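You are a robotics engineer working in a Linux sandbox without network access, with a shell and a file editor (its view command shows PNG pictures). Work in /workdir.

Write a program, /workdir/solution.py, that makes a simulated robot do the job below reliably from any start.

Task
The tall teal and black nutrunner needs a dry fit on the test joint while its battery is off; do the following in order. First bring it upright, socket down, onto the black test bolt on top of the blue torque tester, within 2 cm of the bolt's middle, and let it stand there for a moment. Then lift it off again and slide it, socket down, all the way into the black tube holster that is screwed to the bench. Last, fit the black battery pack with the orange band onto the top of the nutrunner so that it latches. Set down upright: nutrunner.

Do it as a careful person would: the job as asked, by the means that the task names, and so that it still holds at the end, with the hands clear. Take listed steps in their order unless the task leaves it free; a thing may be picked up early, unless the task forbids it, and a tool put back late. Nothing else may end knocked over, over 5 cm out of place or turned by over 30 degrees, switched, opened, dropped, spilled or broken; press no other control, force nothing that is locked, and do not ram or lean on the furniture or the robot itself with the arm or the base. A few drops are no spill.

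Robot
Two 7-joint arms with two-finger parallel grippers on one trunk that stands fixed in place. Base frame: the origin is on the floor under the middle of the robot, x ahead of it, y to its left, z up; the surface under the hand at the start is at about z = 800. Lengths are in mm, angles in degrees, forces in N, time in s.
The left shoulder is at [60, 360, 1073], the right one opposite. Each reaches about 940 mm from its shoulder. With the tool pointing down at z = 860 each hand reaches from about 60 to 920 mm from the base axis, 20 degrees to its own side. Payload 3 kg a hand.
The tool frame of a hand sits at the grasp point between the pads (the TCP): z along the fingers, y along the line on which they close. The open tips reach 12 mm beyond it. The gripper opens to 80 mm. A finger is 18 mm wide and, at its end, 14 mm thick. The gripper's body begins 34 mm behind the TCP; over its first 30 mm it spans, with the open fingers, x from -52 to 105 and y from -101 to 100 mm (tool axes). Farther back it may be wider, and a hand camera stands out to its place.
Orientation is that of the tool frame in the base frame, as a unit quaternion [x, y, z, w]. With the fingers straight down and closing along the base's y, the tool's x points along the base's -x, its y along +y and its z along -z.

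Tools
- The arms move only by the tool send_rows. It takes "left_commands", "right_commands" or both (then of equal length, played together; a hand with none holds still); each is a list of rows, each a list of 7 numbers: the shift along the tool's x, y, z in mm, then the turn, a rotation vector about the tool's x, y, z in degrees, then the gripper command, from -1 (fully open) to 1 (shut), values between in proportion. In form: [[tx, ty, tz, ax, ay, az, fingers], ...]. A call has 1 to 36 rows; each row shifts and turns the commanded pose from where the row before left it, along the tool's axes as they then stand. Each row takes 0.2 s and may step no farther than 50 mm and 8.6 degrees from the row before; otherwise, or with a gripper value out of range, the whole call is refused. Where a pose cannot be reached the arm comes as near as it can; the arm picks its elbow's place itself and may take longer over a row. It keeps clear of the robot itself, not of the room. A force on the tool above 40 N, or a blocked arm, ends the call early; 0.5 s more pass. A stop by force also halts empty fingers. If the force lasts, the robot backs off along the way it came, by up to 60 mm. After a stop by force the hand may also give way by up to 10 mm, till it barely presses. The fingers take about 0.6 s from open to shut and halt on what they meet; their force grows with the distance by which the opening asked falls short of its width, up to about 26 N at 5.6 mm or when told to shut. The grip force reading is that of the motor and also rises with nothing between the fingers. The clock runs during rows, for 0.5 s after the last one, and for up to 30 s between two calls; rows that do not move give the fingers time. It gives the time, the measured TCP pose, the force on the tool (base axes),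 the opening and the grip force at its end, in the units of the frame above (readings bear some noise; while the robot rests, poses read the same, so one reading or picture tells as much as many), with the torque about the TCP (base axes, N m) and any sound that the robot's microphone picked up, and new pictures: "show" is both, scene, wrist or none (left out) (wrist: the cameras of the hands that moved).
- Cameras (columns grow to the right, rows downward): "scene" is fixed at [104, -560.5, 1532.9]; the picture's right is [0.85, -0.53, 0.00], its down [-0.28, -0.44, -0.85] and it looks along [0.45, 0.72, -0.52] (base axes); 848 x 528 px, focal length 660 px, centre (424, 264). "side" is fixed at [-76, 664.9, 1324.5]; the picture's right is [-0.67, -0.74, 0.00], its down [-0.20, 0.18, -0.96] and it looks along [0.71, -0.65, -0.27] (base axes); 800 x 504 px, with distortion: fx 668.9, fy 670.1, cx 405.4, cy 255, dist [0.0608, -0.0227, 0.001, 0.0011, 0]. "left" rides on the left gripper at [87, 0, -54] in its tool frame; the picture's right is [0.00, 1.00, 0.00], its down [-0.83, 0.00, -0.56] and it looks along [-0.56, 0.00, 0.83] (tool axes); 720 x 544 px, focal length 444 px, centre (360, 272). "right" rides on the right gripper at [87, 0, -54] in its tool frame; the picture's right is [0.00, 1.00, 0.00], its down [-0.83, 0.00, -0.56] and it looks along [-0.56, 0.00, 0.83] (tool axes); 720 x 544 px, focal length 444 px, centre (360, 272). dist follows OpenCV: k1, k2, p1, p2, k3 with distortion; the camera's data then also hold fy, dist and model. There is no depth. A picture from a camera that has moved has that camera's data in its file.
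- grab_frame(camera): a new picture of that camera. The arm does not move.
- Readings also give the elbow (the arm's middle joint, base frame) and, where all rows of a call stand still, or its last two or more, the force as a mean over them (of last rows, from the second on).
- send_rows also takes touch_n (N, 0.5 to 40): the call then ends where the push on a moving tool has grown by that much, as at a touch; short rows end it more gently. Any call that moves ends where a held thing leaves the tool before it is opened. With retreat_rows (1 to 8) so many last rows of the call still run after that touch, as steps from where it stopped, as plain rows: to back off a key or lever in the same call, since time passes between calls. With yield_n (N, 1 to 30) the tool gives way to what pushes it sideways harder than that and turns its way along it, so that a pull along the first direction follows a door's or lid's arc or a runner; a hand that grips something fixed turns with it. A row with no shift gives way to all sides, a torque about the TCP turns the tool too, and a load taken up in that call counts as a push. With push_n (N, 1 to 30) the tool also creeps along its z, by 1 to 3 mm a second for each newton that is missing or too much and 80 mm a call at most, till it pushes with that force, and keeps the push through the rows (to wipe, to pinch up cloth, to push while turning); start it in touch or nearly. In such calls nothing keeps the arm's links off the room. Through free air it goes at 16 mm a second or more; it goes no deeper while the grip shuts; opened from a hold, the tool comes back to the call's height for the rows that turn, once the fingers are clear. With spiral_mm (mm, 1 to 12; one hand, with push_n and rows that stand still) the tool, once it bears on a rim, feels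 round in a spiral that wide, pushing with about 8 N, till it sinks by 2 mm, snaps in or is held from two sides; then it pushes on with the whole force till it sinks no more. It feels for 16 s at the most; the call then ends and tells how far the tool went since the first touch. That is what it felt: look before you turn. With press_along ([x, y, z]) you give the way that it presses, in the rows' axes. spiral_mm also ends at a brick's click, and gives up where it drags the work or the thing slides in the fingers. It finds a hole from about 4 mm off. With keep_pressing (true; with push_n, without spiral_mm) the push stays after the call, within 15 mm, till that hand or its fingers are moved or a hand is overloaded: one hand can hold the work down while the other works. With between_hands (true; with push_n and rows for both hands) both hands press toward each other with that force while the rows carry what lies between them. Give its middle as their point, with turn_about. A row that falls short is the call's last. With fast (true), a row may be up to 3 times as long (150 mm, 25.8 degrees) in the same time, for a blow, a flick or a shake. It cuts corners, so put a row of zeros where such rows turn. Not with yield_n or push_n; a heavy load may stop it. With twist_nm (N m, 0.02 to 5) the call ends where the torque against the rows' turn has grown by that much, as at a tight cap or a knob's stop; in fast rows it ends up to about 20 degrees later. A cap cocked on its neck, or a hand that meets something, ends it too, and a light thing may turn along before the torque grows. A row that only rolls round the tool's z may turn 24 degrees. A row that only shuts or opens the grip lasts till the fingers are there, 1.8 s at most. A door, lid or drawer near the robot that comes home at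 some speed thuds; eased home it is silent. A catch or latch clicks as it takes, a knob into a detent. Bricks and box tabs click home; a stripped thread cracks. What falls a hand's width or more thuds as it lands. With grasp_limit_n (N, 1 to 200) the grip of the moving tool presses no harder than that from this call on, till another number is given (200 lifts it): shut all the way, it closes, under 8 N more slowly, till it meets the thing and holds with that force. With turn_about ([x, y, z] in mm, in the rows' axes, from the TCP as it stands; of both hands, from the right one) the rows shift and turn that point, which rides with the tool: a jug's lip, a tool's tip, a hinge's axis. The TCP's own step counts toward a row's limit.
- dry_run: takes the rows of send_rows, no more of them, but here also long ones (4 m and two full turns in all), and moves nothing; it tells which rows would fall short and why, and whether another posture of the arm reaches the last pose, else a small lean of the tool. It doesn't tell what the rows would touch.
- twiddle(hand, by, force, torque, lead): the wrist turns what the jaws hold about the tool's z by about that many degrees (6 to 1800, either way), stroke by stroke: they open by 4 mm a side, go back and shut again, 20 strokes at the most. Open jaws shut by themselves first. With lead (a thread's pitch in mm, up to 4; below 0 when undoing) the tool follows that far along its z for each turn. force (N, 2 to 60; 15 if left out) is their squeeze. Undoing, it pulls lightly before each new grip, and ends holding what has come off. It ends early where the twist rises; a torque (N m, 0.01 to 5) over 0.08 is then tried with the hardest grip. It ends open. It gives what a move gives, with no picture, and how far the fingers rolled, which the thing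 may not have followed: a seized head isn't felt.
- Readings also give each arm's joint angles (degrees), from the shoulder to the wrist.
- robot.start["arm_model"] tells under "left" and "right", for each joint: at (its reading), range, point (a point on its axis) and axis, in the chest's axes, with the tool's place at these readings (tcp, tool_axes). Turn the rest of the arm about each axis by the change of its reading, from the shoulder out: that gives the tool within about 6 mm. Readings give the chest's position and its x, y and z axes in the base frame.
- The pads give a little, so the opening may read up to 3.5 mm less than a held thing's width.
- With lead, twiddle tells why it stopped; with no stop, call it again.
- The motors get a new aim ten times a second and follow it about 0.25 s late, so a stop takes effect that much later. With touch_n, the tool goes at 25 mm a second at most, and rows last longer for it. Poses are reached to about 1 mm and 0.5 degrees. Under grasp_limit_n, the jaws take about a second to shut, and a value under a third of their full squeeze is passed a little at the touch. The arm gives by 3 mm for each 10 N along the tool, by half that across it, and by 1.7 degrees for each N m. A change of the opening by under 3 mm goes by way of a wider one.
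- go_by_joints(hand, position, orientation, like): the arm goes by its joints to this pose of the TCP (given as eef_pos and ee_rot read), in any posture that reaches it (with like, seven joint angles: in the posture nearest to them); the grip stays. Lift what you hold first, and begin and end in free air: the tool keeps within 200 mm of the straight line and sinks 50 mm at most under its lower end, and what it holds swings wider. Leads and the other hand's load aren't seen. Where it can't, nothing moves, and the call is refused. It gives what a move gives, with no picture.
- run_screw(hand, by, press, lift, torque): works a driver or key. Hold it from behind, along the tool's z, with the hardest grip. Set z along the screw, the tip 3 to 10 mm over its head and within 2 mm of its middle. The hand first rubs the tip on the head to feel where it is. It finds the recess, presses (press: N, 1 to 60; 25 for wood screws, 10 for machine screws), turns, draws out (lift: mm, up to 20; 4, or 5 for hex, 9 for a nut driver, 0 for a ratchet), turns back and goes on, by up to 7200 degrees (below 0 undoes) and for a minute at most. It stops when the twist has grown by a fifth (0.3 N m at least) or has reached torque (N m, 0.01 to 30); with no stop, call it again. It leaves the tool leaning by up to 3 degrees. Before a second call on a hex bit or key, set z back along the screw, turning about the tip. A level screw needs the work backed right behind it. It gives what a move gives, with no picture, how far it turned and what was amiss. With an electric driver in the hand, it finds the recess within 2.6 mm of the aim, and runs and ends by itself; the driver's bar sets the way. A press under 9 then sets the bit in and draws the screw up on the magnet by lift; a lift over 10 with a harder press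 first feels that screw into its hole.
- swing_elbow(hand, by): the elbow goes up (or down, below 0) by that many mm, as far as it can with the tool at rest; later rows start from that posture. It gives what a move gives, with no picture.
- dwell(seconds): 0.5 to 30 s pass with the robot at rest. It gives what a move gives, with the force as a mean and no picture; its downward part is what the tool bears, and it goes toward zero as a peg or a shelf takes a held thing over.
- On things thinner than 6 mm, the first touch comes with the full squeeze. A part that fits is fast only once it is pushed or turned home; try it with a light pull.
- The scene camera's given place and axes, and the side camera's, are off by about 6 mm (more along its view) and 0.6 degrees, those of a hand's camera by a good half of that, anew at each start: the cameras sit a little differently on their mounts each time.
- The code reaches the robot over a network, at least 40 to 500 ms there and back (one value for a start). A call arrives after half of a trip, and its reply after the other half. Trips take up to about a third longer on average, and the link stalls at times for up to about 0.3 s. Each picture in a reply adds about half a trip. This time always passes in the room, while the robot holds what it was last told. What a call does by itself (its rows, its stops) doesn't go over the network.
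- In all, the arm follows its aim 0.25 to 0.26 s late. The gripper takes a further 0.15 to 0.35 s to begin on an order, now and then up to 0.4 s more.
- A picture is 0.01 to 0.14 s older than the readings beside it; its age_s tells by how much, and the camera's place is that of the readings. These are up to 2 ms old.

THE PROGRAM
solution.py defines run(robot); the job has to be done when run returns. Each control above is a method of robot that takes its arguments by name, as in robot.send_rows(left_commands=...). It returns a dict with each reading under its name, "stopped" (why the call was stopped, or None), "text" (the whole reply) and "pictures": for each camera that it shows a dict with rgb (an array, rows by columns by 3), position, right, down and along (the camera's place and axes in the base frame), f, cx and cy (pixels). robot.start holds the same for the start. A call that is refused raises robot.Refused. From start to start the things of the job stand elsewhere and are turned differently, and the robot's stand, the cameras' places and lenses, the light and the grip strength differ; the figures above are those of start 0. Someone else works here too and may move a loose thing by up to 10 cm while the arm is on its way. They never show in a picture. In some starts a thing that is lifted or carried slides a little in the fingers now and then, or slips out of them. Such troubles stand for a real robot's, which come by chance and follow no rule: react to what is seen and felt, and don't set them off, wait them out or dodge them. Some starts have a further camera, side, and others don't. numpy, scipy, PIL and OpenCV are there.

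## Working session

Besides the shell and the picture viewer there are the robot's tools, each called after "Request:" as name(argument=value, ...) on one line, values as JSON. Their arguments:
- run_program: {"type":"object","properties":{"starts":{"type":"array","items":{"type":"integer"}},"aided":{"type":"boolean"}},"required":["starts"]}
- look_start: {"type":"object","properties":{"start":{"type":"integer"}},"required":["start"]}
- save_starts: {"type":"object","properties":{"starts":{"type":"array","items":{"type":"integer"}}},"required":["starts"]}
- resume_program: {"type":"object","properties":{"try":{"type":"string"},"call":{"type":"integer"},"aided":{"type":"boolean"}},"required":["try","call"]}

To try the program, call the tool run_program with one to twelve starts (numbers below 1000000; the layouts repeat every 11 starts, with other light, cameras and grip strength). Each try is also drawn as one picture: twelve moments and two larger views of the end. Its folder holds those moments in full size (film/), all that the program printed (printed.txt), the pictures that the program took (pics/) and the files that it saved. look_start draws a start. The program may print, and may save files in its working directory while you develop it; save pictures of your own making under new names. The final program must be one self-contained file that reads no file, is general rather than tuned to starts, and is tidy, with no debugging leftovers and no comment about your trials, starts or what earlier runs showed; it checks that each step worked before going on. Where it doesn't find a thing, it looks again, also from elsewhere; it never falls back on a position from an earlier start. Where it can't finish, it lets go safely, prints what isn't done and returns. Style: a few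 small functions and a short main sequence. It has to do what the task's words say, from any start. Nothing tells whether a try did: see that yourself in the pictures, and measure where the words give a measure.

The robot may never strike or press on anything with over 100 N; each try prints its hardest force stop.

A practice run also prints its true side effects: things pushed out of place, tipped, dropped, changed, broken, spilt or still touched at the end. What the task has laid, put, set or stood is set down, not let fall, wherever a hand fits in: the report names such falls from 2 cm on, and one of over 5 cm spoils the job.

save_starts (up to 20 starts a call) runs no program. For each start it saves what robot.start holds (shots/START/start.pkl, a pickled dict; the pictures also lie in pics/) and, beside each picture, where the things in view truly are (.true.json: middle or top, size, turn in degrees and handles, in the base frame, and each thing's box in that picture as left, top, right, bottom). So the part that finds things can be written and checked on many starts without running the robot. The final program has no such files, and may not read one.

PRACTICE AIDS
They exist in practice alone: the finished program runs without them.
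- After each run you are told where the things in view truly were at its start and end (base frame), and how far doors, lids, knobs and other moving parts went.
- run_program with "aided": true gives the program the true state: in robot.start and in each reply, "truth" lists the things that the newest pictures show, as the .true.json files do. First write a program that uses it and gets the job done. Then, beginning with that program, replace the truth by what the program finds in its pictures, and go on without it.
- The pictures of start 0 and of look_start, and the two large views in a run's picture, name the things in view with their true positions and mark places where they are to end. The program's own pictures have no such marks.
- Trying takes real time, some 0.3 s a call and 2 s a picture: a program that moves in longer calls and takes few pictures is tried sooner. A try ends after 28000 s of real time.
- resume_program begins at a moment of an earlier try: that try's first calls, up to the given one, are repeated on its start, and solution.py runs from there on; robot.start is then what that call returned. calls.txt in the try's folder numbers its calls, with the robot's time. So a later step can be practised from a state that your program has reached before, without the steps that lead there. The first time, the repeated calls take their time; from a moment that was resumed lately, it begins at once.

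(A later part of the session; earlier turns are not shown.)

View /workdir/pics/m_scene.png

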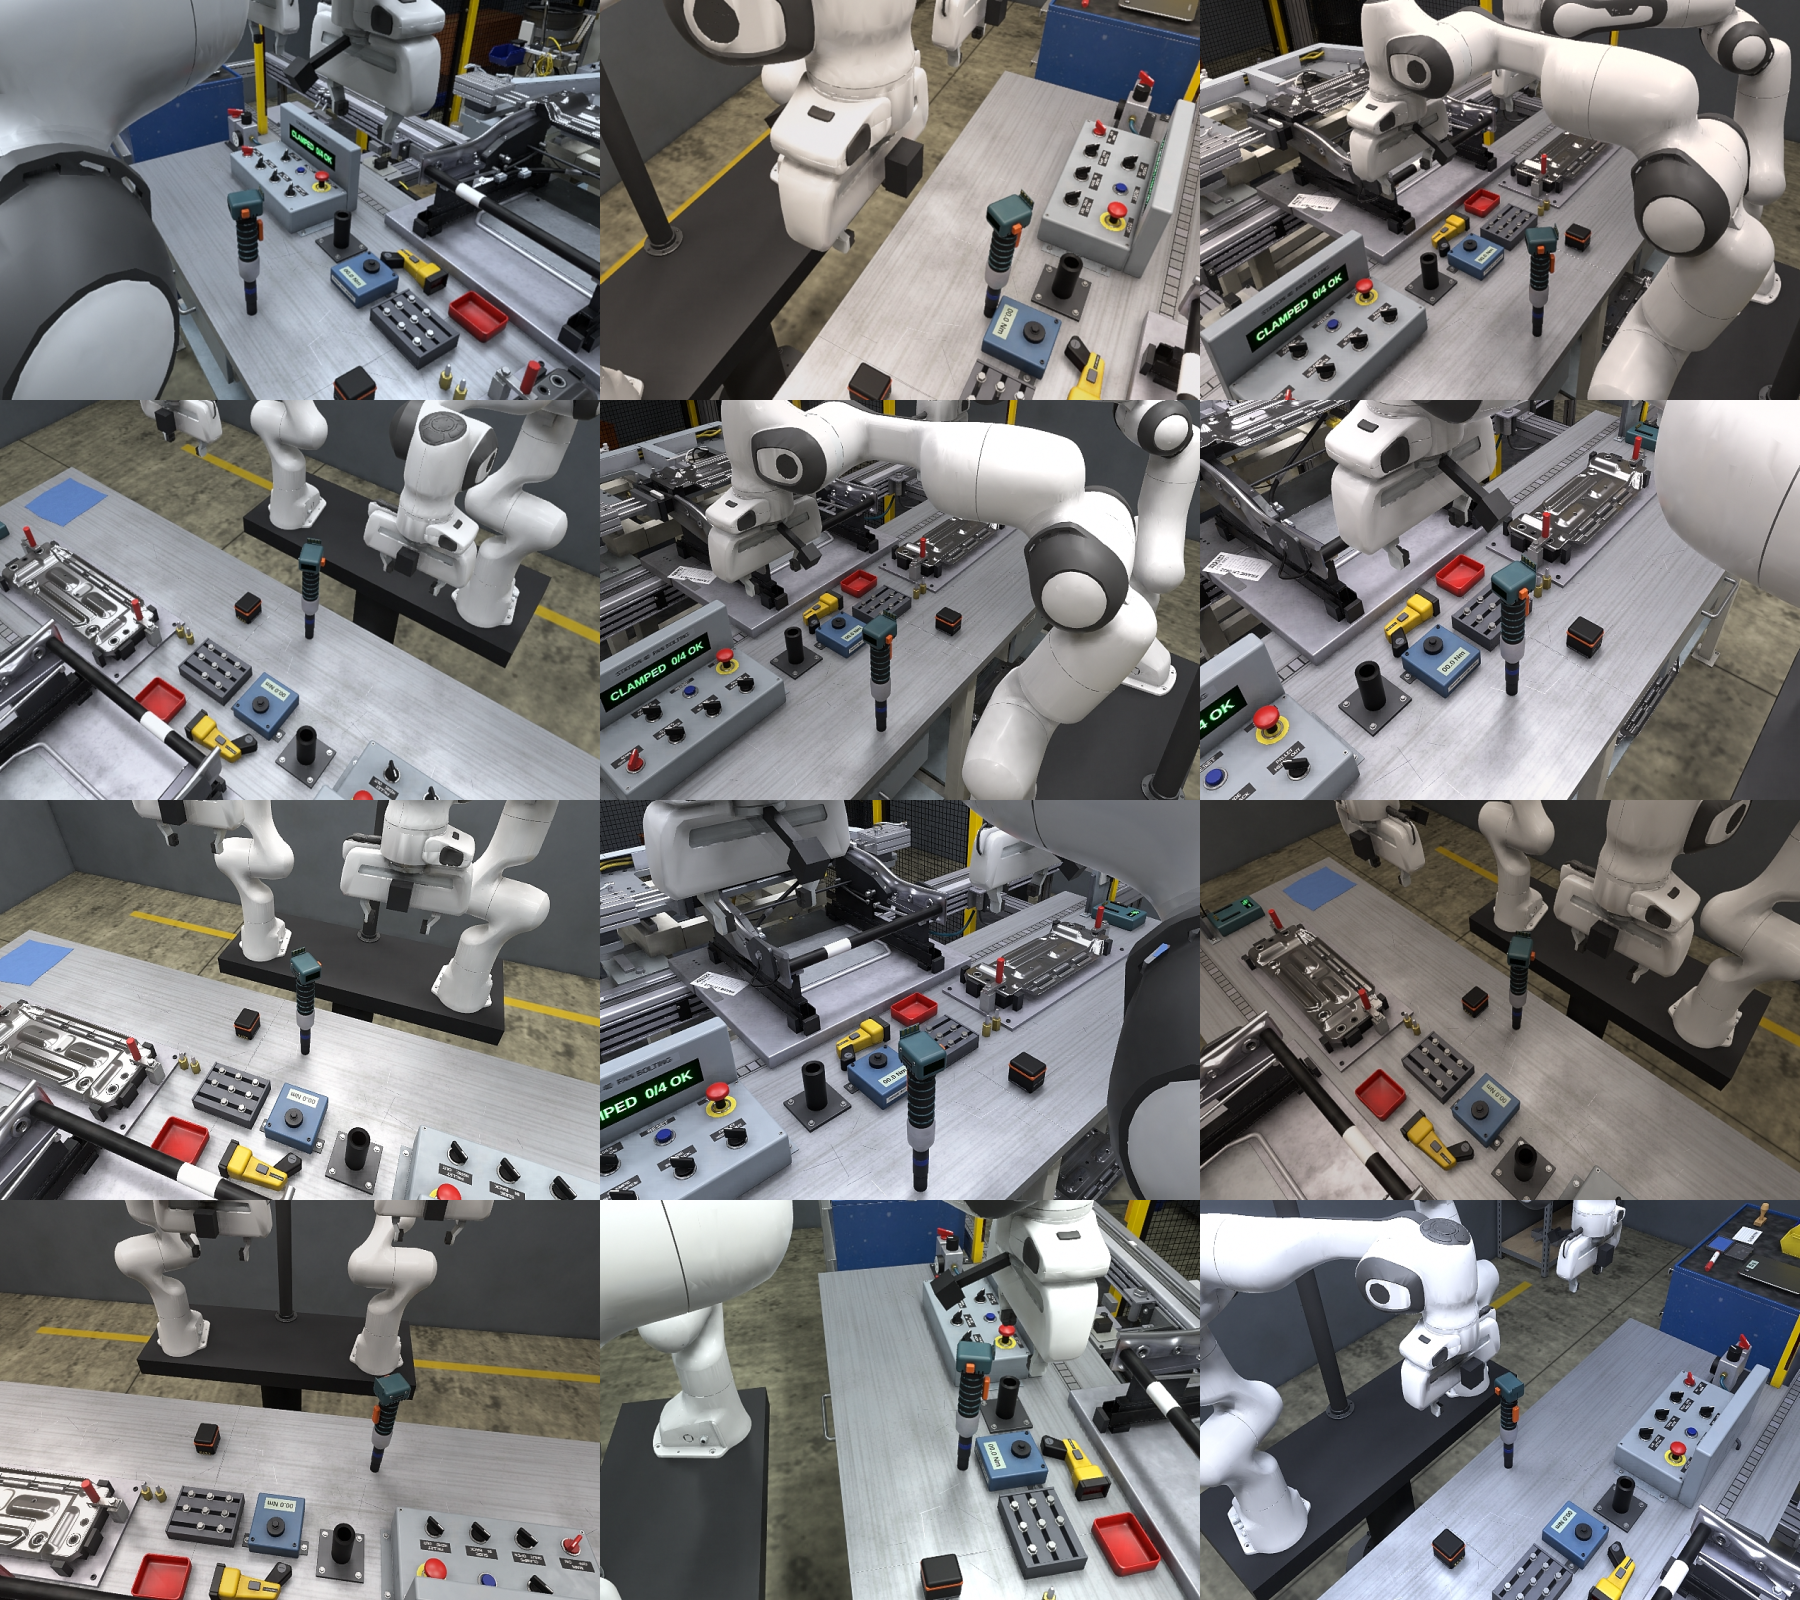

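View /workdir/pics/m_right.png

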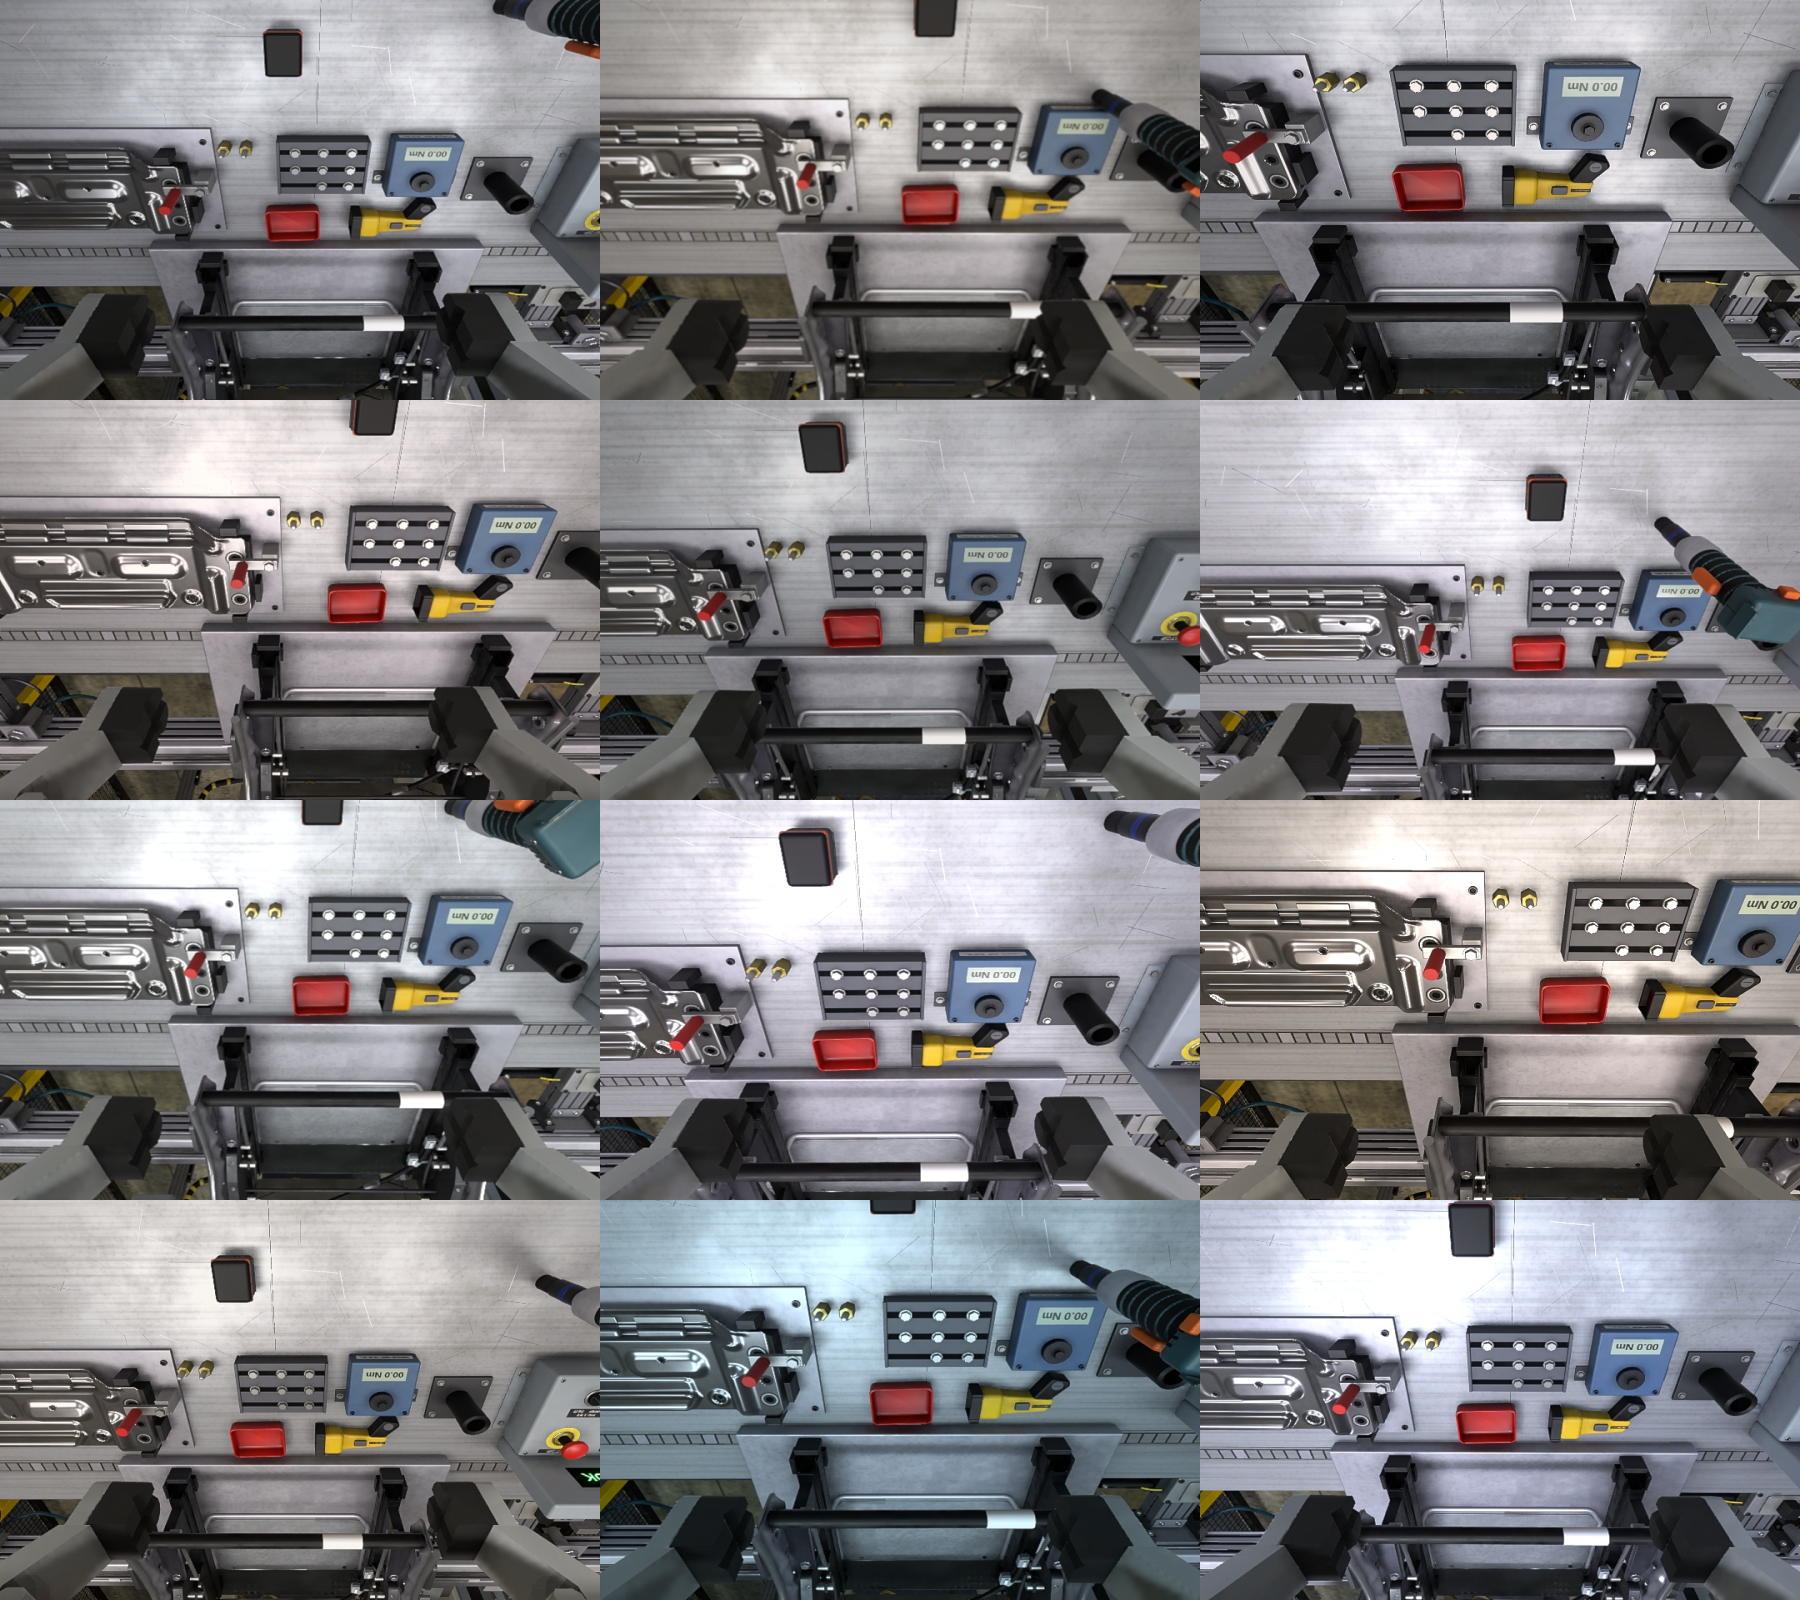

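```bash
mkdir -p /workdir/dev && cd /workdir && cat > dev/base.py <<'EOF'
import numpy as np, cv2, pickle
from scipy.spatial.transform import Rotation as Rot

def down(yaw=0.0, pitch=0.0):
    """fingers down, camera on the side opposite to heading yaw; pitch>0 swings fingers toward heading"""
    return Rot.from_euler('z', yaw, degrees=True) * Rot.from_euler('y', 180 - pitch, degrees=True)

class Hand:
    def __init__(s, robot, name):
        s.robot, s.name, s.last, s.grip = robot, name, robot.start, -1.0
    @property
    def pos(s): return np.array(s.last[s.name + '_eef_pos'], float)
    @property
    def rot(s): return Rot.from_quat(s.last[s.name + '_ee_rot'])
    @property
    def force(s): return np.array(s.last[s.name + '_contact_force'], float)
    def log(s, tag):
        r = s.last; n = s.name
        extra = [l for l in r['text'].split('\n') if not l.startswith(('left_', 'right_', 'chest', 'time_s'))]
        print(tag, 't', r['time_s'], 'pos', r[n + '_eef_pos'], 'eul', np.round((s.rot * down().inv()).as_euler('ZYX', degrees=True), 2), 'F', r[n + '_contact_force'], 'M', r[n + '_moment'], 'gap', r[n + '_finger_gap'], r[n + '_grasp_force'], 'stop', r['stopped'], extra)
    def rows(s, rows, **kw):
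        s.last = s.robot.send_rows(**{s.name + '_commands': [[float(v) for v in r] for r in rows]}, **kw)
        return s.last
    def plan(s, p, R=None, step=40., turn=7.):
        p0, R0 = s.pos, s.rot
        R = R0 if R is None else R
        d = np.asarray(p, float) - p0
        w = (R0.inv() * R).as_rotvec(degrees=True)
        n = int(max(1, np.ceil(np.linalg.norm(d) / step), np.ceil(np.linalg.norm(w) / turn)))
        return [[*(R0 * Rot.from_rotvec(w * i / n, degrees=True)).inv().apply(d / n), *(w / n), s.grip] for i in range(n)]
    def move(s, p, R=None, step=40., turn=7., **kw):
        rows = s.plan(p, R, step, turn)
        for i in range(0, len(rows), 36):
            s.rows(rows[i:i + 36], **kw)
            if s.last['stopped']: break
        return s.last
    def fingers(s, g, n=4, **kw):
        s.grip = g
        return s.rows([[0] * 6 + [g]] * n, **kw)
    def shot(s, tag, cam=None):
        cam = cam or s.name
        r = s.robot.grab_frame(camera=cam)
        pic = dict(r['pictures'][cam]); pic['truth'] = r.get('truth'); pic['tcp'] = s.pos; pic['quat'] = s.rot.as_quat()
        pickle.dump(pic, open(f'shot_{tag}.pkl', 'wb'))
        return r
    def cam_at(s, target, dist, yaw, elev):
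        """put camera looking at target with heading yaw, looking down by elev"""
        R = down(yaw, (90 - elev) - 34.2)
        along = R.apply([-0.5625, 0, 0.8268])
        c = np.asarray(target, float) - along * dist
        return c - R.apply([87, 0, -54]), R

def truth(r):
    t = r.get('truth')
    if isinstance(t, dict): t = t.get('things', t)
    return {x['name']: x for x in (t or [])}
EOF
cat > dev/e1.py <<'EOF'
def run(robot):
    print(robot.start['truth'])
    T = truth(robot.start)
    L, R = Hand(robot, 'left'), Hand(robot, 'right')
    n = np.array(T['cordless nutrunner']['centre'])
    R.move([400, -350, 1250]); R.log('r')
    top = [n[0], n[1], 1080]
    for tag, tg, d, yaw, el in [('top90', top, 200, 0, 90), ('top60', top, 190, 0, 60), ('topb', top, 200, -90, 50), ('side', [n[0], n[1], 960], 340, -90, 25), ('up', top, 300, -45, 60), ('hol', [720, 220, 880], 230, -45, 70), ('hol2', [720, 220, 880], 230, 0, 85),('tes', [700, 75, 860], 240, -20, 65)]]:
        p, Q = L.cam_at(tg, d, yaw, el)
        if tag == 'hol':
            L.move([p[0], p[1], 1250], Q)
        if tag == 'up':
            L.move([L.pos[0], L.pos[1], 1250])
        L.move(p, Q); L.log(tag + str(np.round(p))); r = L.shot(tag)
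    L.move([L.pos[0], L.pos[1], 1250]);
    b = [480, -150, 826]
    for tag, tg, d, yaw, el in [('b90', b, 220, 0, 85), ('b40', b, 200, 0, 40), ('b40s', b, 200, 90, 35), ('b40t', b, 200, 160, 45)]:
        p, Q = R.cam_at(tg, d, yaw, el)
        R.move(p, Q); R.log(tag + str(np.round(p))); r = R.shot(tag)
    print(r['truth'])
    R.move([450,-200,1000], down(90))
    p, Q = R.cam_at([n[0], n[1], 980], 330, 90, 20)
    R.move(p, Q); R.log('s2'); R.shot('side2')
EOF
cat dev/base.py dev/e1.py > solution.py
```

```text
(no output)
```

Request:
run_program(starts=[0], aided=true)

```text
start 0: the program crashed; ended at 0 s after 0 calls; force stops 0; side effects: none; picture: runs/002_start0/film.png
truly, at the start (base frame, mm): cordless nutrunner middle [418.0, 140.0, 940.0], turned -103.0 degrees; torque tester middle [680.0, 75.0, 826.0], turned -90.0 degrees; tool holster top [720.0, 220.0, 812.0], turned -90.0 degrees; direction switch middle [405.0, 113.0, 1062.0], slid to 0.0 (shut 0.0, open 12.0); nutrunner trigger middle [444.0, 134.0, 1000.0], slid to -0.0 (shut 0.0, open 6.0); pallet switch middle [675.0, 405.0, 882.0], turned to 0.0 degrees (shut 0.0, open 90.0)
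truly, at the end (base frame, mm): cordless nutrunner middle [418.0, 140.0, 940.0], turned -103.0 degrees; torque tester middle [680.0, 75.0, 826.0], turned -90.0 degrees; tool holster top [720.0, 220.0, 812.0], turned -90.0 degrees; direction switch middle [405.0, 113.0, 1062.0], slid to 0.0 (shut 0.0, open 12.0); nutrunner trigger middle [444.0, 134.0, 1000.0], slid to -0.0 (shut 0.0, open 6.0); pallet switch middle [675.0, 405.0, 882.0], turned to 0.0 degrees (shut 0.0, open 90.0)
truly, parts that move: direction switch slides from 0 (shut) to 12 (open) mm: 0 at the start, 0 to 0 on the way, 0 at the end; nutrunner trigger slides from 0 (shut) to 6 (open) mm: -0 at the start, -0 to -0 on the way, -0 at the end; pallet switch turns from 0 (shut) to 90 (open) degrees: 0 at the start, 0 to 0 on the way, 0 at the end
Traceback (most recent call last):
  File "solution.py", line 64
    for tag, tg, d, yaw, el in [('top90', top, 200, 0, 90), ('top60', top, 190, 0, 60), ('topb', top, 200, -90, 50), ('side', [n[0], n[1], 960], 340, -90, 25), ('up', top, 300, -45, 60), ('hol', [720, 220, 880], 230, -45, 70), ('hol2', [720, 220, 880], 230, 0, 85),('tes', [700, 75, 860], 240, -20, 65)]]:
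                                                                                                                                                                                                                                                                                                               ^
SyntaxError: unmatched ']'
```

```bash
cd /workdir && sed -i 's/240, -20, 65)\]\]:/240, -20, 65)]:/' dev/e1.py && cat dev/base.py dev/e1.py > solution.py && python3 -m py_compile solution.py
```

```text
(no output)
```

Request:
run_program(starts=[0], aided=true)

```text
start 0: the program ran to its end; ended at 49 s after 31 calls; force stops 0; side effects: none; picture: runs/003_start0/film.png
truly, at the start (base frame, mm): cordless nutrunner middle [418.0, 140.0, 940.0], turned -103.0 degrees; torque tester middle [680.0, 75.0, 826.0], turned -90.0 degrees; tool holster top [720.0, 220.0, 812.0], turned -90.0 degrees; direction switch middle [405.0, 113.0, 1062.0], slid to 0.0 (shut 0.0, open 12.0); nutrunner trigger middle [444.0, 134.0, 1000.0], slid to -0.0 (shut 0.0, open 6.0); pallet switch middle [675.0, 405.0, 882.0], turned to 0.0 degrees (shut 0.0, open 90.0)
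truly, at the end (base frame, mm): cordless nutrunner middle [418.0, 140.0, 940.0], turned -103.0 degrees; torque tester middle [680.0, 75.0, 826.0], turned -90.0 degrees; tool holster top [720.0, 220.0, 812.0], turned -90.0 degrees; direction switch middle [405.0, 113.0, 1062.0], slid to 0.0 (shut 0.0, open 12.0); nutrunner trigger middle [444.0, 134.0, 1000.0], slid to -0.0 (shut 0.0, open 6.0); battery pack middle [480.0, -150.0, 826.0], turned -90.0 degrees; flange bolt middle [645.0, -90.0, 826.0], turned -67.0 degrees; flange bolt middle [645.0, -45.0, 826.0], turned -90.0 degrees; flange bolt middle [645.0, -135.0, 826.0], turned -44.0 degrees; test bolt middle [700.0, 75.0, 856.0], turned to 0.0 degrees (shut 0.0, open 790.0); flange bolt middle [680.0, -90.0, 826.0], turned 2.0 degrees; flange bolt middle [680.0, -45.0, 826.0], turned -21.0 degrees; flange bolt middle [680.0, -135.0, 826.0], turned 25.0 degrees; bolt tray middle [680.0, -90.0, 818.0], turned -90.0 degrees; alignment pin middle [645.0, -215.0, 827.0], turned -90.0 degrees; flange bolt middle [715.0, -90.0, 826.0], turned 71.0 degrees
truly, parts that move: direction switch slides from 0 (shut) to 12 (open) mm: 0 at the start, 0 to 0 on the way, 0 at the end; nutrunner trigger slides from 0 (shut) to 6 (open) mm: -0 at the start, -0 to -0 on the way, -0 at the end; pallet switch turns from 0 (shut) to 90 (open) degrees: 0 at the start, 0 to 0 on the way, 0 at the end; test bolt turns from 0 (shut) to 790 (open) degrees: 0 at the start, 0 to 0 on the way, 0 at the end; slide switch turns from 0 (shut) to 90 (open) degrees: 0 at the start, 0 to 0 on the way, 0 at the end; emergency stop button slides from 0 (shut) to 8 (open) mm: 0 at the start, 0 to 0 on the way, 0 at the end; clamp switch turns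 from 0 (shut) to 90 (open) degrees: 0 at the start, 0 to 0 on the way, 0 at the end; left bench drawer slides from 0 (shut) to 330 (open) mm: 0 at the start, 0 to 0 on the way, 0 at the end
{'name': 'cordless nutrunner', 'centre': [418.0, 140.0, 940.0], 'size': [50.0, 62.0, 280.0], 'yaw': -103.0, 'tilt': 0, 'foot_top_z': [800.0, 1080.0]}, {'name': 'torque tester', 'centre': [680.0, 75.0, 826.0], 'size': [146.0, 120.0, 52.0], 'yaw': -90.0, 'tilt': 0, 'foot_top_z': [800.0, 852.0]}, {'name': 'tool holster', 'top': [720.0, 220.0, 812.0], 'size': [29.0, 29.0], 'yaw': -90.0}, {'name': 'battery pack', 'centre': [480.0, -150.0, 826.0], 'size': [50.0, 62.0, 52.0], 'yaw': -90.0, 'tilt': 0, 'foot_top_z': [800.0, 852.0]}, {'name': 'flange bolt', 'centre': [645.0, -135.0, 826.0], 'size': [18.0, 15.0, 34.0], 'yaw': -44.0, 'tilt': 0, 'foot_top_z': [809.0, 843.0]}, {'name': 'alignment pin', 'centre': [645.0, -215.0, 827.0], 'size': [22.0, 19.0, 54.0], 'yaw': -90.0, 'tilt': 180, 'foot_top_z': [800.0, 854.0]}, {'name': 'flange bolt', 'centre': [645.0, -90.0, 826.0], 'size': [18.0, 15.0, 34.0], 'yaw': -67.0, 'tilt': 0, 'foot_top_z': [809.0, 843.0]}, {'name': 'alignment pin', 'centre': [645.0, -250.0, 827.0], 'size': [22.0, 19.0, 54.0], 'yaw': -70.0, 'tilt': 180, 'foot_top_z': [800.0, 854.0]}, {'name': 'flange bolt', 'centre': [680.0, -135.0, 826.0], 'size': [18.0, 15.0, 34.0], 'yaw': 25.0, 'tilt': 0, 'foot_top_z': [809.0, 843.0]}, {'name': 'flange bolt', 'centre': [645.0, -45.0, 826.0], 'size': [18.0, 15.0, 34.0], 'yaw': -90.0, 'tilt': 0, 'foot_top_z': [809.0, 843.0]}, {'name': 'flange bolt', 'centre': [680.0, -90.0, 826.0], 'size': [18.0, 15.0, 34.0], 'yaw': 2.0, 'tilt': 0, 'foot_top_z': [809.0, 843.0]}, {'name': 'bolt tray', 'centre': [680.0, -90.0, 818.0], 'size': [150.0, 110.0, 36.0],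 'yaw': -90.0, 'tilt': 0, 'foot_top_z': [800.0, 836.0]}, {'name': 'flange bolt', 'centre': [680.0, -45.0, 826.0], 'size': [18.0, 15.0, 34.0], 'yaw': -21.0, 'tilt': 0, 'foot_top_z': [809.0, 843.0]}, {'name': 'flange bolt', 'centre': [715.0, -90.0, 826.0], 'size': [18.0, 15.0, 34.0], 'yaw': 71.0, 'tilt': 0, 'foot_top_z': [809.0, 843.0]}, {'name': 'left nest clamp', 'centre': [705.0, -320.0, 882.0], 'handles': [[705.0, -326.0, 904.0]], 'moves': 'turns', 'axis': [0.0, 0.0, -1.0], 'pivot': [705.0, -286.0, 862.0], 'now': 0.0, 'shut_open': [0.0, 100.0]}, {'name': 'flange bolt', 'centre': [715.0, -45.0, 826.0], 'size': [18.0, 15.0, 34.0], 'yaw': 48.0, 'tilt': 0, 'foot_top_z': [809.0, 843.0]}]
s2 t 48.2 pos [418.8, -69.5, 1100.3] eul [ 90.2  -35.59   0.45] F [-0.1, -0.5, 0.5] M [0.05, 0.01, 0.0] gap 79.8 0.0 stop None ["right joints allow a turn about the tool's z of: [200.0, -200.0]"]
```

```bash
cd /workdir && ls runs/003_start0 runs/003_start0/pics; cut -c1-260 runs/003_start0/printed.txt; python3 -c "
import cv2,numpy as np,pickle
def L(t): return pickle.load(open(f'runs/003_start0/shot_{t}.pkl','rb'))['rgb'][:,:,::-1]
cv2.imwrite('pics/a.png',np.vstack([np.hstack([L('top90'),L('top60')]),np.hstack([L('topb'),L('side')]),np.hstack([L('up'),L('side2')])]))
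cv2.imwrite('pics/b.png',np.vstack([np.hstack([L('hol2'),L('tes')]),np.hstack([L('b90'),L('b40')]),np.hstack([L('b40s'),L('b40t')])]))
"
```

```text
runs/003_start0:
calls.txt
film
film.png
pics
printed.txt
shot_b40.pkl
shot_b40s.pkl
shot_b40t.pkl
shot_b90.pkl
shot_hol.pkl
shot_hol2.pkl
shot_side.pkl
shot_side2.pkl
shot_tes.pkl
shot_top60.pkl
shot_top90.pkl
shot_topb.pkl
shot_up.pkl
solution.py

runs/003_start0/pics:
000_left.json
000_left.png
000_right.json
000_right.png
000_scene.json
000_scene.png
000_side.json
000_side.png
003_left.json
003_left.png
006_left.json
006_left.png
008_left.json
008_left.png
011_left.json
011_left.png
014_left.json
014_left.png
018_left.json
018_left.png
020_left.json
020_left.png
023_left.json
023_left.png
027_right.json
027_right.png
029_right.json
029_right.png
032_right.json
032_right.png
034_right.json
034_right.png
038_right.json
038_right.png
[{'name': 'cordless nutrunner', 'centre': [418.0, 140.0, 940.0], 'size': [50.0, 62.0, 280.0], 'yaw': -103.0, 'tilt': 0, 'foot_top_z': [800.0, 1080.0]}, {'name': 'torque tester', 'centre': [680.0, 75.0, 826.0], 'size': [146.0, 120.0, 52.0], 'yaw': -90.0, 'tilt'
r t 1.9 pos [401.0, -349.7, 1248.8] eul [0.   0.   0.23] F [-0.5, 1.2, 0.5] M [-0.02, -0.02, 0.04] gap 79.8 0.0 stop None ["right joints allow a turn about the tool's z of: [190.0, -290.0]"]
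top90[ 460.  140. 1186.] t 3.9 pos [458.7, 142.3, 1185.9] eul [-0.13 34.08 -0.04] F [-1.3, 0.9, 0.1] M [-0.02, -0.03, 0.01] gap 80.0 0.0 stop None ["left joints allow a turn about the tool's z of: [230.0, -90.0]"]
top60[ 406.  140. 1184.] t 6.0 pos [407.1, 137.8, 1184.2] eul [0.12 4.24 0.23] F [-0.1, 0.5, -0.9] M [-0.02, -0.04, -0.03] gap 80.0 0.0 stop None ["left joints allow a turn about the tool's z of: [250.0, -150.0]"]
topb[ 418.  177. 1188.] t 9.8 pos [417.5, 176.5, 1187.8] eul [-90.32  -6.    -0.15] F [0.2, -0.5, 0.9] M [0.0, -0.03, 0.05] gap 80.0 0.0 stop None ["left joints allow a turn about the tool's z of: [200.0, -240.0]"]
side[ 418.  346. 1102.] t 11.9 pos [416.8, 347.2, 1101.2] eul [-8.975e+01 -3.108e+01  2.000e-02] F [0.9, 0.1, -0.6] M [0.0, -0.01, 0.03] gap 80.0 0.1 stop None ["left joints allow a turn about the tool's z of: [160.0, -240.0]"]
up[ 370.  188. 1280.] t 16.4 pos [370.8, 188.8, 1280.6] eul [-44.97   3.81  -0.09] F [0.1, 0.7, -0.3] M [-0.03, -0.02, -0.02] gap 80.0 0.0 stop None ["left joints allow a turn about the tool's z of: [270.0, -230.0]"]
hol[ 715.  225. 1022.] t 22.1 pos [712.0, 223.5, 1025.4] eul [-44.75  13.95   0.1 ] F [-0.5, 1.1, 1.2] M [-0.03, -0.01, 0.04] gap 80.0 0.1 stop None ["left joints allow a turn about the tool's z of: [190.0, -160.0]"]
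hol2[ 749.  220. 1020.] t 24.5 pos [736.9, 222.8, 1019.3] eul [-13.86  24.94  -1.54] F [0.4, 0.2, -0.5] M [0.0, -0.01, 0.01] gap 80.0 0.0 stop None ['left hand out of reach, approached as far as the arm can: row 6 (row 6: the arm is stretched; short by 6.0 mm 
tes[ 677.   83. 1010.] t 27.1 pos [676.0, 84.5, 1010.0] eul [-19.86   9.61   0.3 ] F [0.2, 0.5, -0.5] M [-0.03, 0.01, 0.0] gap 80.0 0.0 stop None ["left joints allow a turn about the tool's z of: [230.0, -120.0]"]
b90[ 510. -150.  956.] t 32.8 pos [509.5, -151.5, 955.0] eul [-0.07 29.07 -0.25] F [0.9, -0.1, 1.1] M [-0.02, 0.03, -0.03] gap 79.8 0.0 stop None ["right joints allow a turn about the tool's z of: [100.0, -230.0]"]
b40[ 425. -150.  926.] t 35.4 pos [424.6, -149.8, 928.1] eul [ -0.35 -15.51   0.05] F [0.5, -0.4, -1.0] M [0.01, 0.07, 0.03] gap 79.8 0.0 stop None ["right joints allow a turn about the tool's z of: [130.0, -270.0]"]
b40s[ 480. -213.  921.] t 39.3 pos [480.8, -214.4, 920.9] eul [ 90.39 -20.95  -0.32] F [-0.1, -0.3, 0.0] M [0.02, -0.05, -0.02] gap 79.8 0.1 stop None ["right joints allow a turn about the tool's z of: [220.0, -170.0]"]
b40t[ 523. -166.  931.] t 42.8 pos [522.8, -164.8, 930.4] eul [160.07 -11.04   0.19] F [-0.3, 0.1, -0.6] M [-0.01, -0.01, 0.01] gap 79.8 0.1 stop None ["right joints allow a turn about the tool's z of: [290.0, -60.0]"]
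[{'name': 'cordless nutrunner', 'centre': [418.0, 140.0, 940.0], 'size': [50.0, 62.0, 280.0], 'yaw': -103.0, 'tilt': 0, 'foot_top_z': [800.0, 1080.0]}, {'name': 'torque tester', 'centre': [680.0, 75.0, 826.0], 'size': [146.0, 120.0, 52.0], 'yaw': -90.0, 'tilt'
s2 t 48.2 pos [418.8, -69.5, 1100.3] eul [ 90.2  -35.59   0.45] F [-0.1, -0.5, 0.5] M [0.05, 0.01, 0.0] gap 79.8 0.0 stop None ["right joints allow a turn about the tool's z of: [200.0, -200.0]"]
```

View /workdir/pics/a.png

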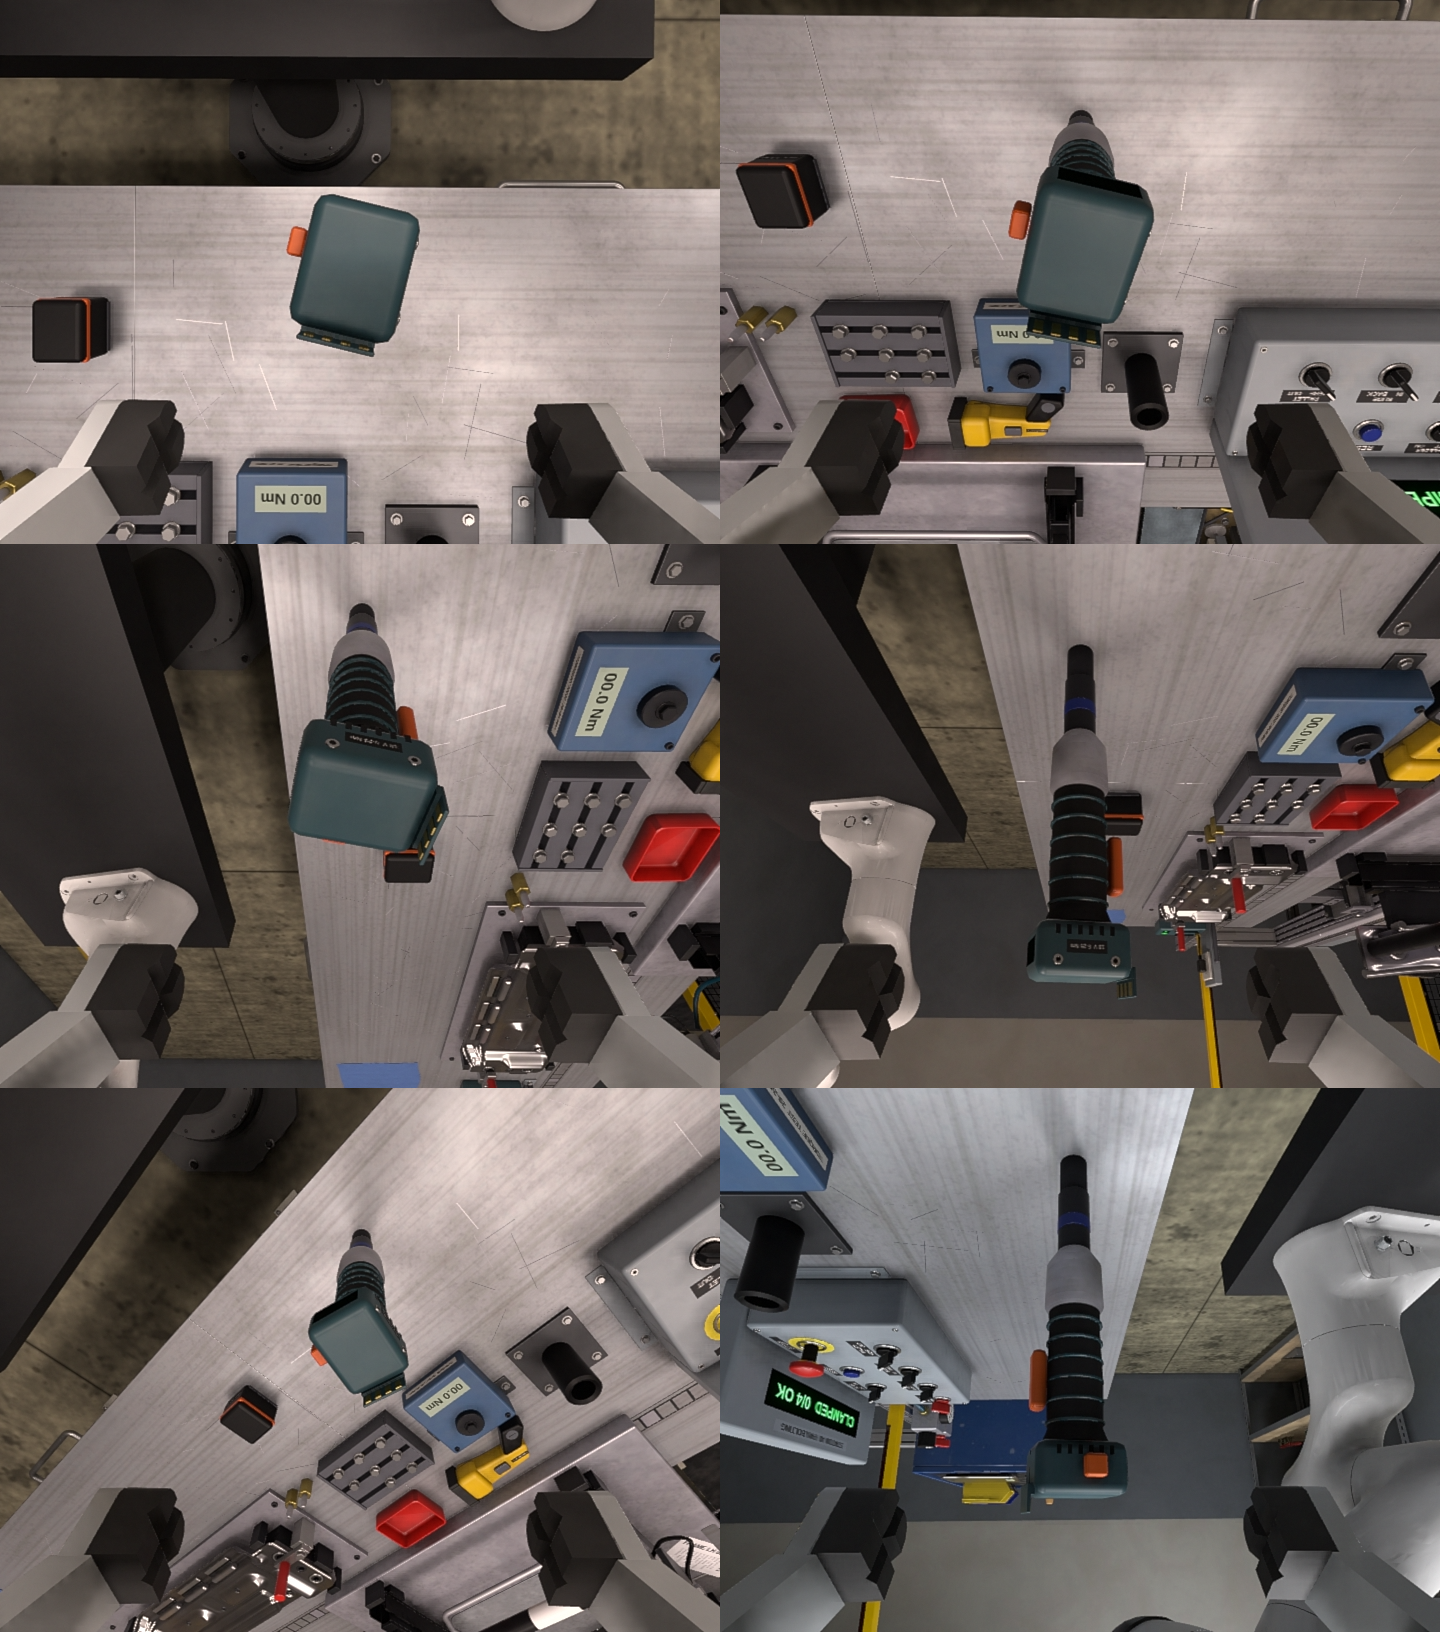

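View /workdir/pics/b.png

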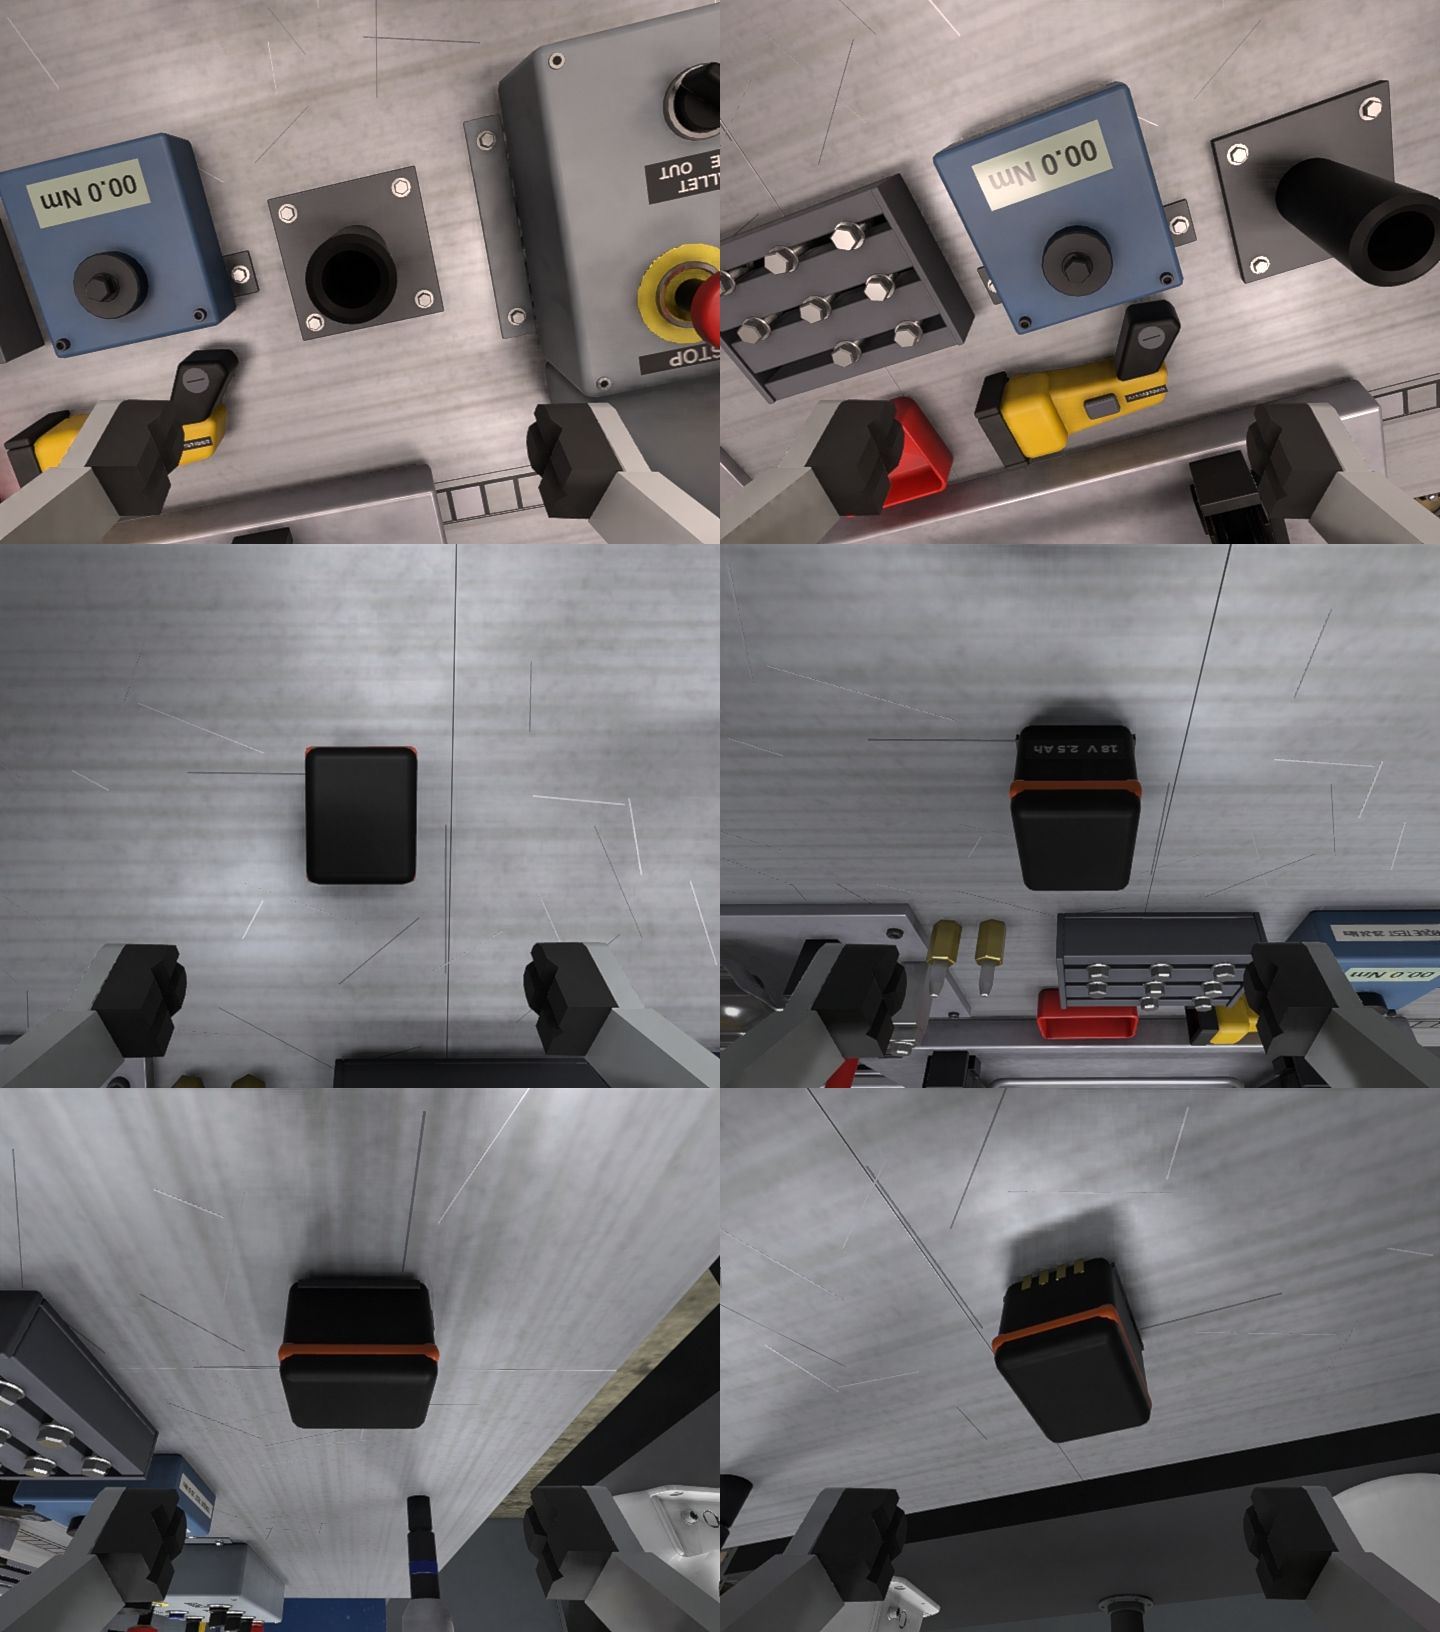

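```bash
cd /workdir && cat > dev/ortho.py <<'EOF'
import cv2,numpy as np,pickle
def proj(p,P):
    d=np.asarray(P,float)-p['position']; z=d@p['along']
    return np.stack([p['cx']+p['f']*(d@p['right'])/z,p['cy']+p['f']*(d@p['down'])/z],-1)
def ortho(p,o,u,v,w,h,s=4,g=0.6,grid=10):
    a=np.arange(-w/2,w/2,1/s); b=np.arange(-h/2,h/2,1/s)
    P=np.array(o,float)+a[None,:,None]*np.array(u)+b[:,None,None]*np.array(v)
    q=(proj(p,P)-.5).astype(np.float32)
    im=cv2.remap(p['rgb'][:,:,::-1].copy(),q[...,0],q[...,1],cv2.INTER_CUBIC)
    im=(255*(im/255.)**g).astype(np.uint8)
    if grid:
      for x in range(-int(w/2)//grid*grid,int(w/2),grid):
        for y in range(-int(h/2)//grid*grid,int(h/2),grid):
            cv2.circle(im,(int((x+w/2)*s),int((y+h/2)*s)),2 if x==0 or y==0 else 1,(0,0,255) if x==0 or y==0 else (0,255,255),-1)
    return im
EOF
python3 -c "
from dev.ortho import *
def L(t): return pickle.load(open(f'runs/003_start0/shot_{t}.pkl','rb'))
a=np.radians(-103); X=np.array([np.cos(a),np.sin(a),0]); Y=np.array([-np.sin(a),np.cos(a),0]); Z=np.array([0,0,1.])
c=np.array([418,140,0.])
A=ortho(L('side2'),c+950*Z,[1,0,0],-Z,100,320,4)
B=np.vstack([ortho(L('top90'),c+1080*Z,Y,X,100,80,8),ortho(L('side2'),c+1060*Z+25*X,Y,-Z,100,80,8)])
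C=np.vstack([ortho(L('top60'),c+1080*Z+32*Y,X,-Z,100,80,8),ortho(L('b40s'),[480,-175,830],[1,0,0],-Z,100,80,8,.4)])
cv2.imwrite('pics/a.png',np.hstack([A,B,C]))
"; grep hol2 runs/003_start0/printed.txt
```

```text
hol2[ 749.  220. 1020.] t 24.5 pos [736.9, 222.8, 1019.3] eul [-13.86  24.94  -1.54] F [0.4, 0.2, -0.5] M [0.0, -0.01, 0.01] gap 80.0 0.0 stop None ['left hand out of reach, approached as far as the arm can: row 6 (row 6: the arm is stretched; short by 6.0 mm and 6.0 degrees)', "left joints allow a turn about the tool's z of: [210.0, -120.0]"]
```

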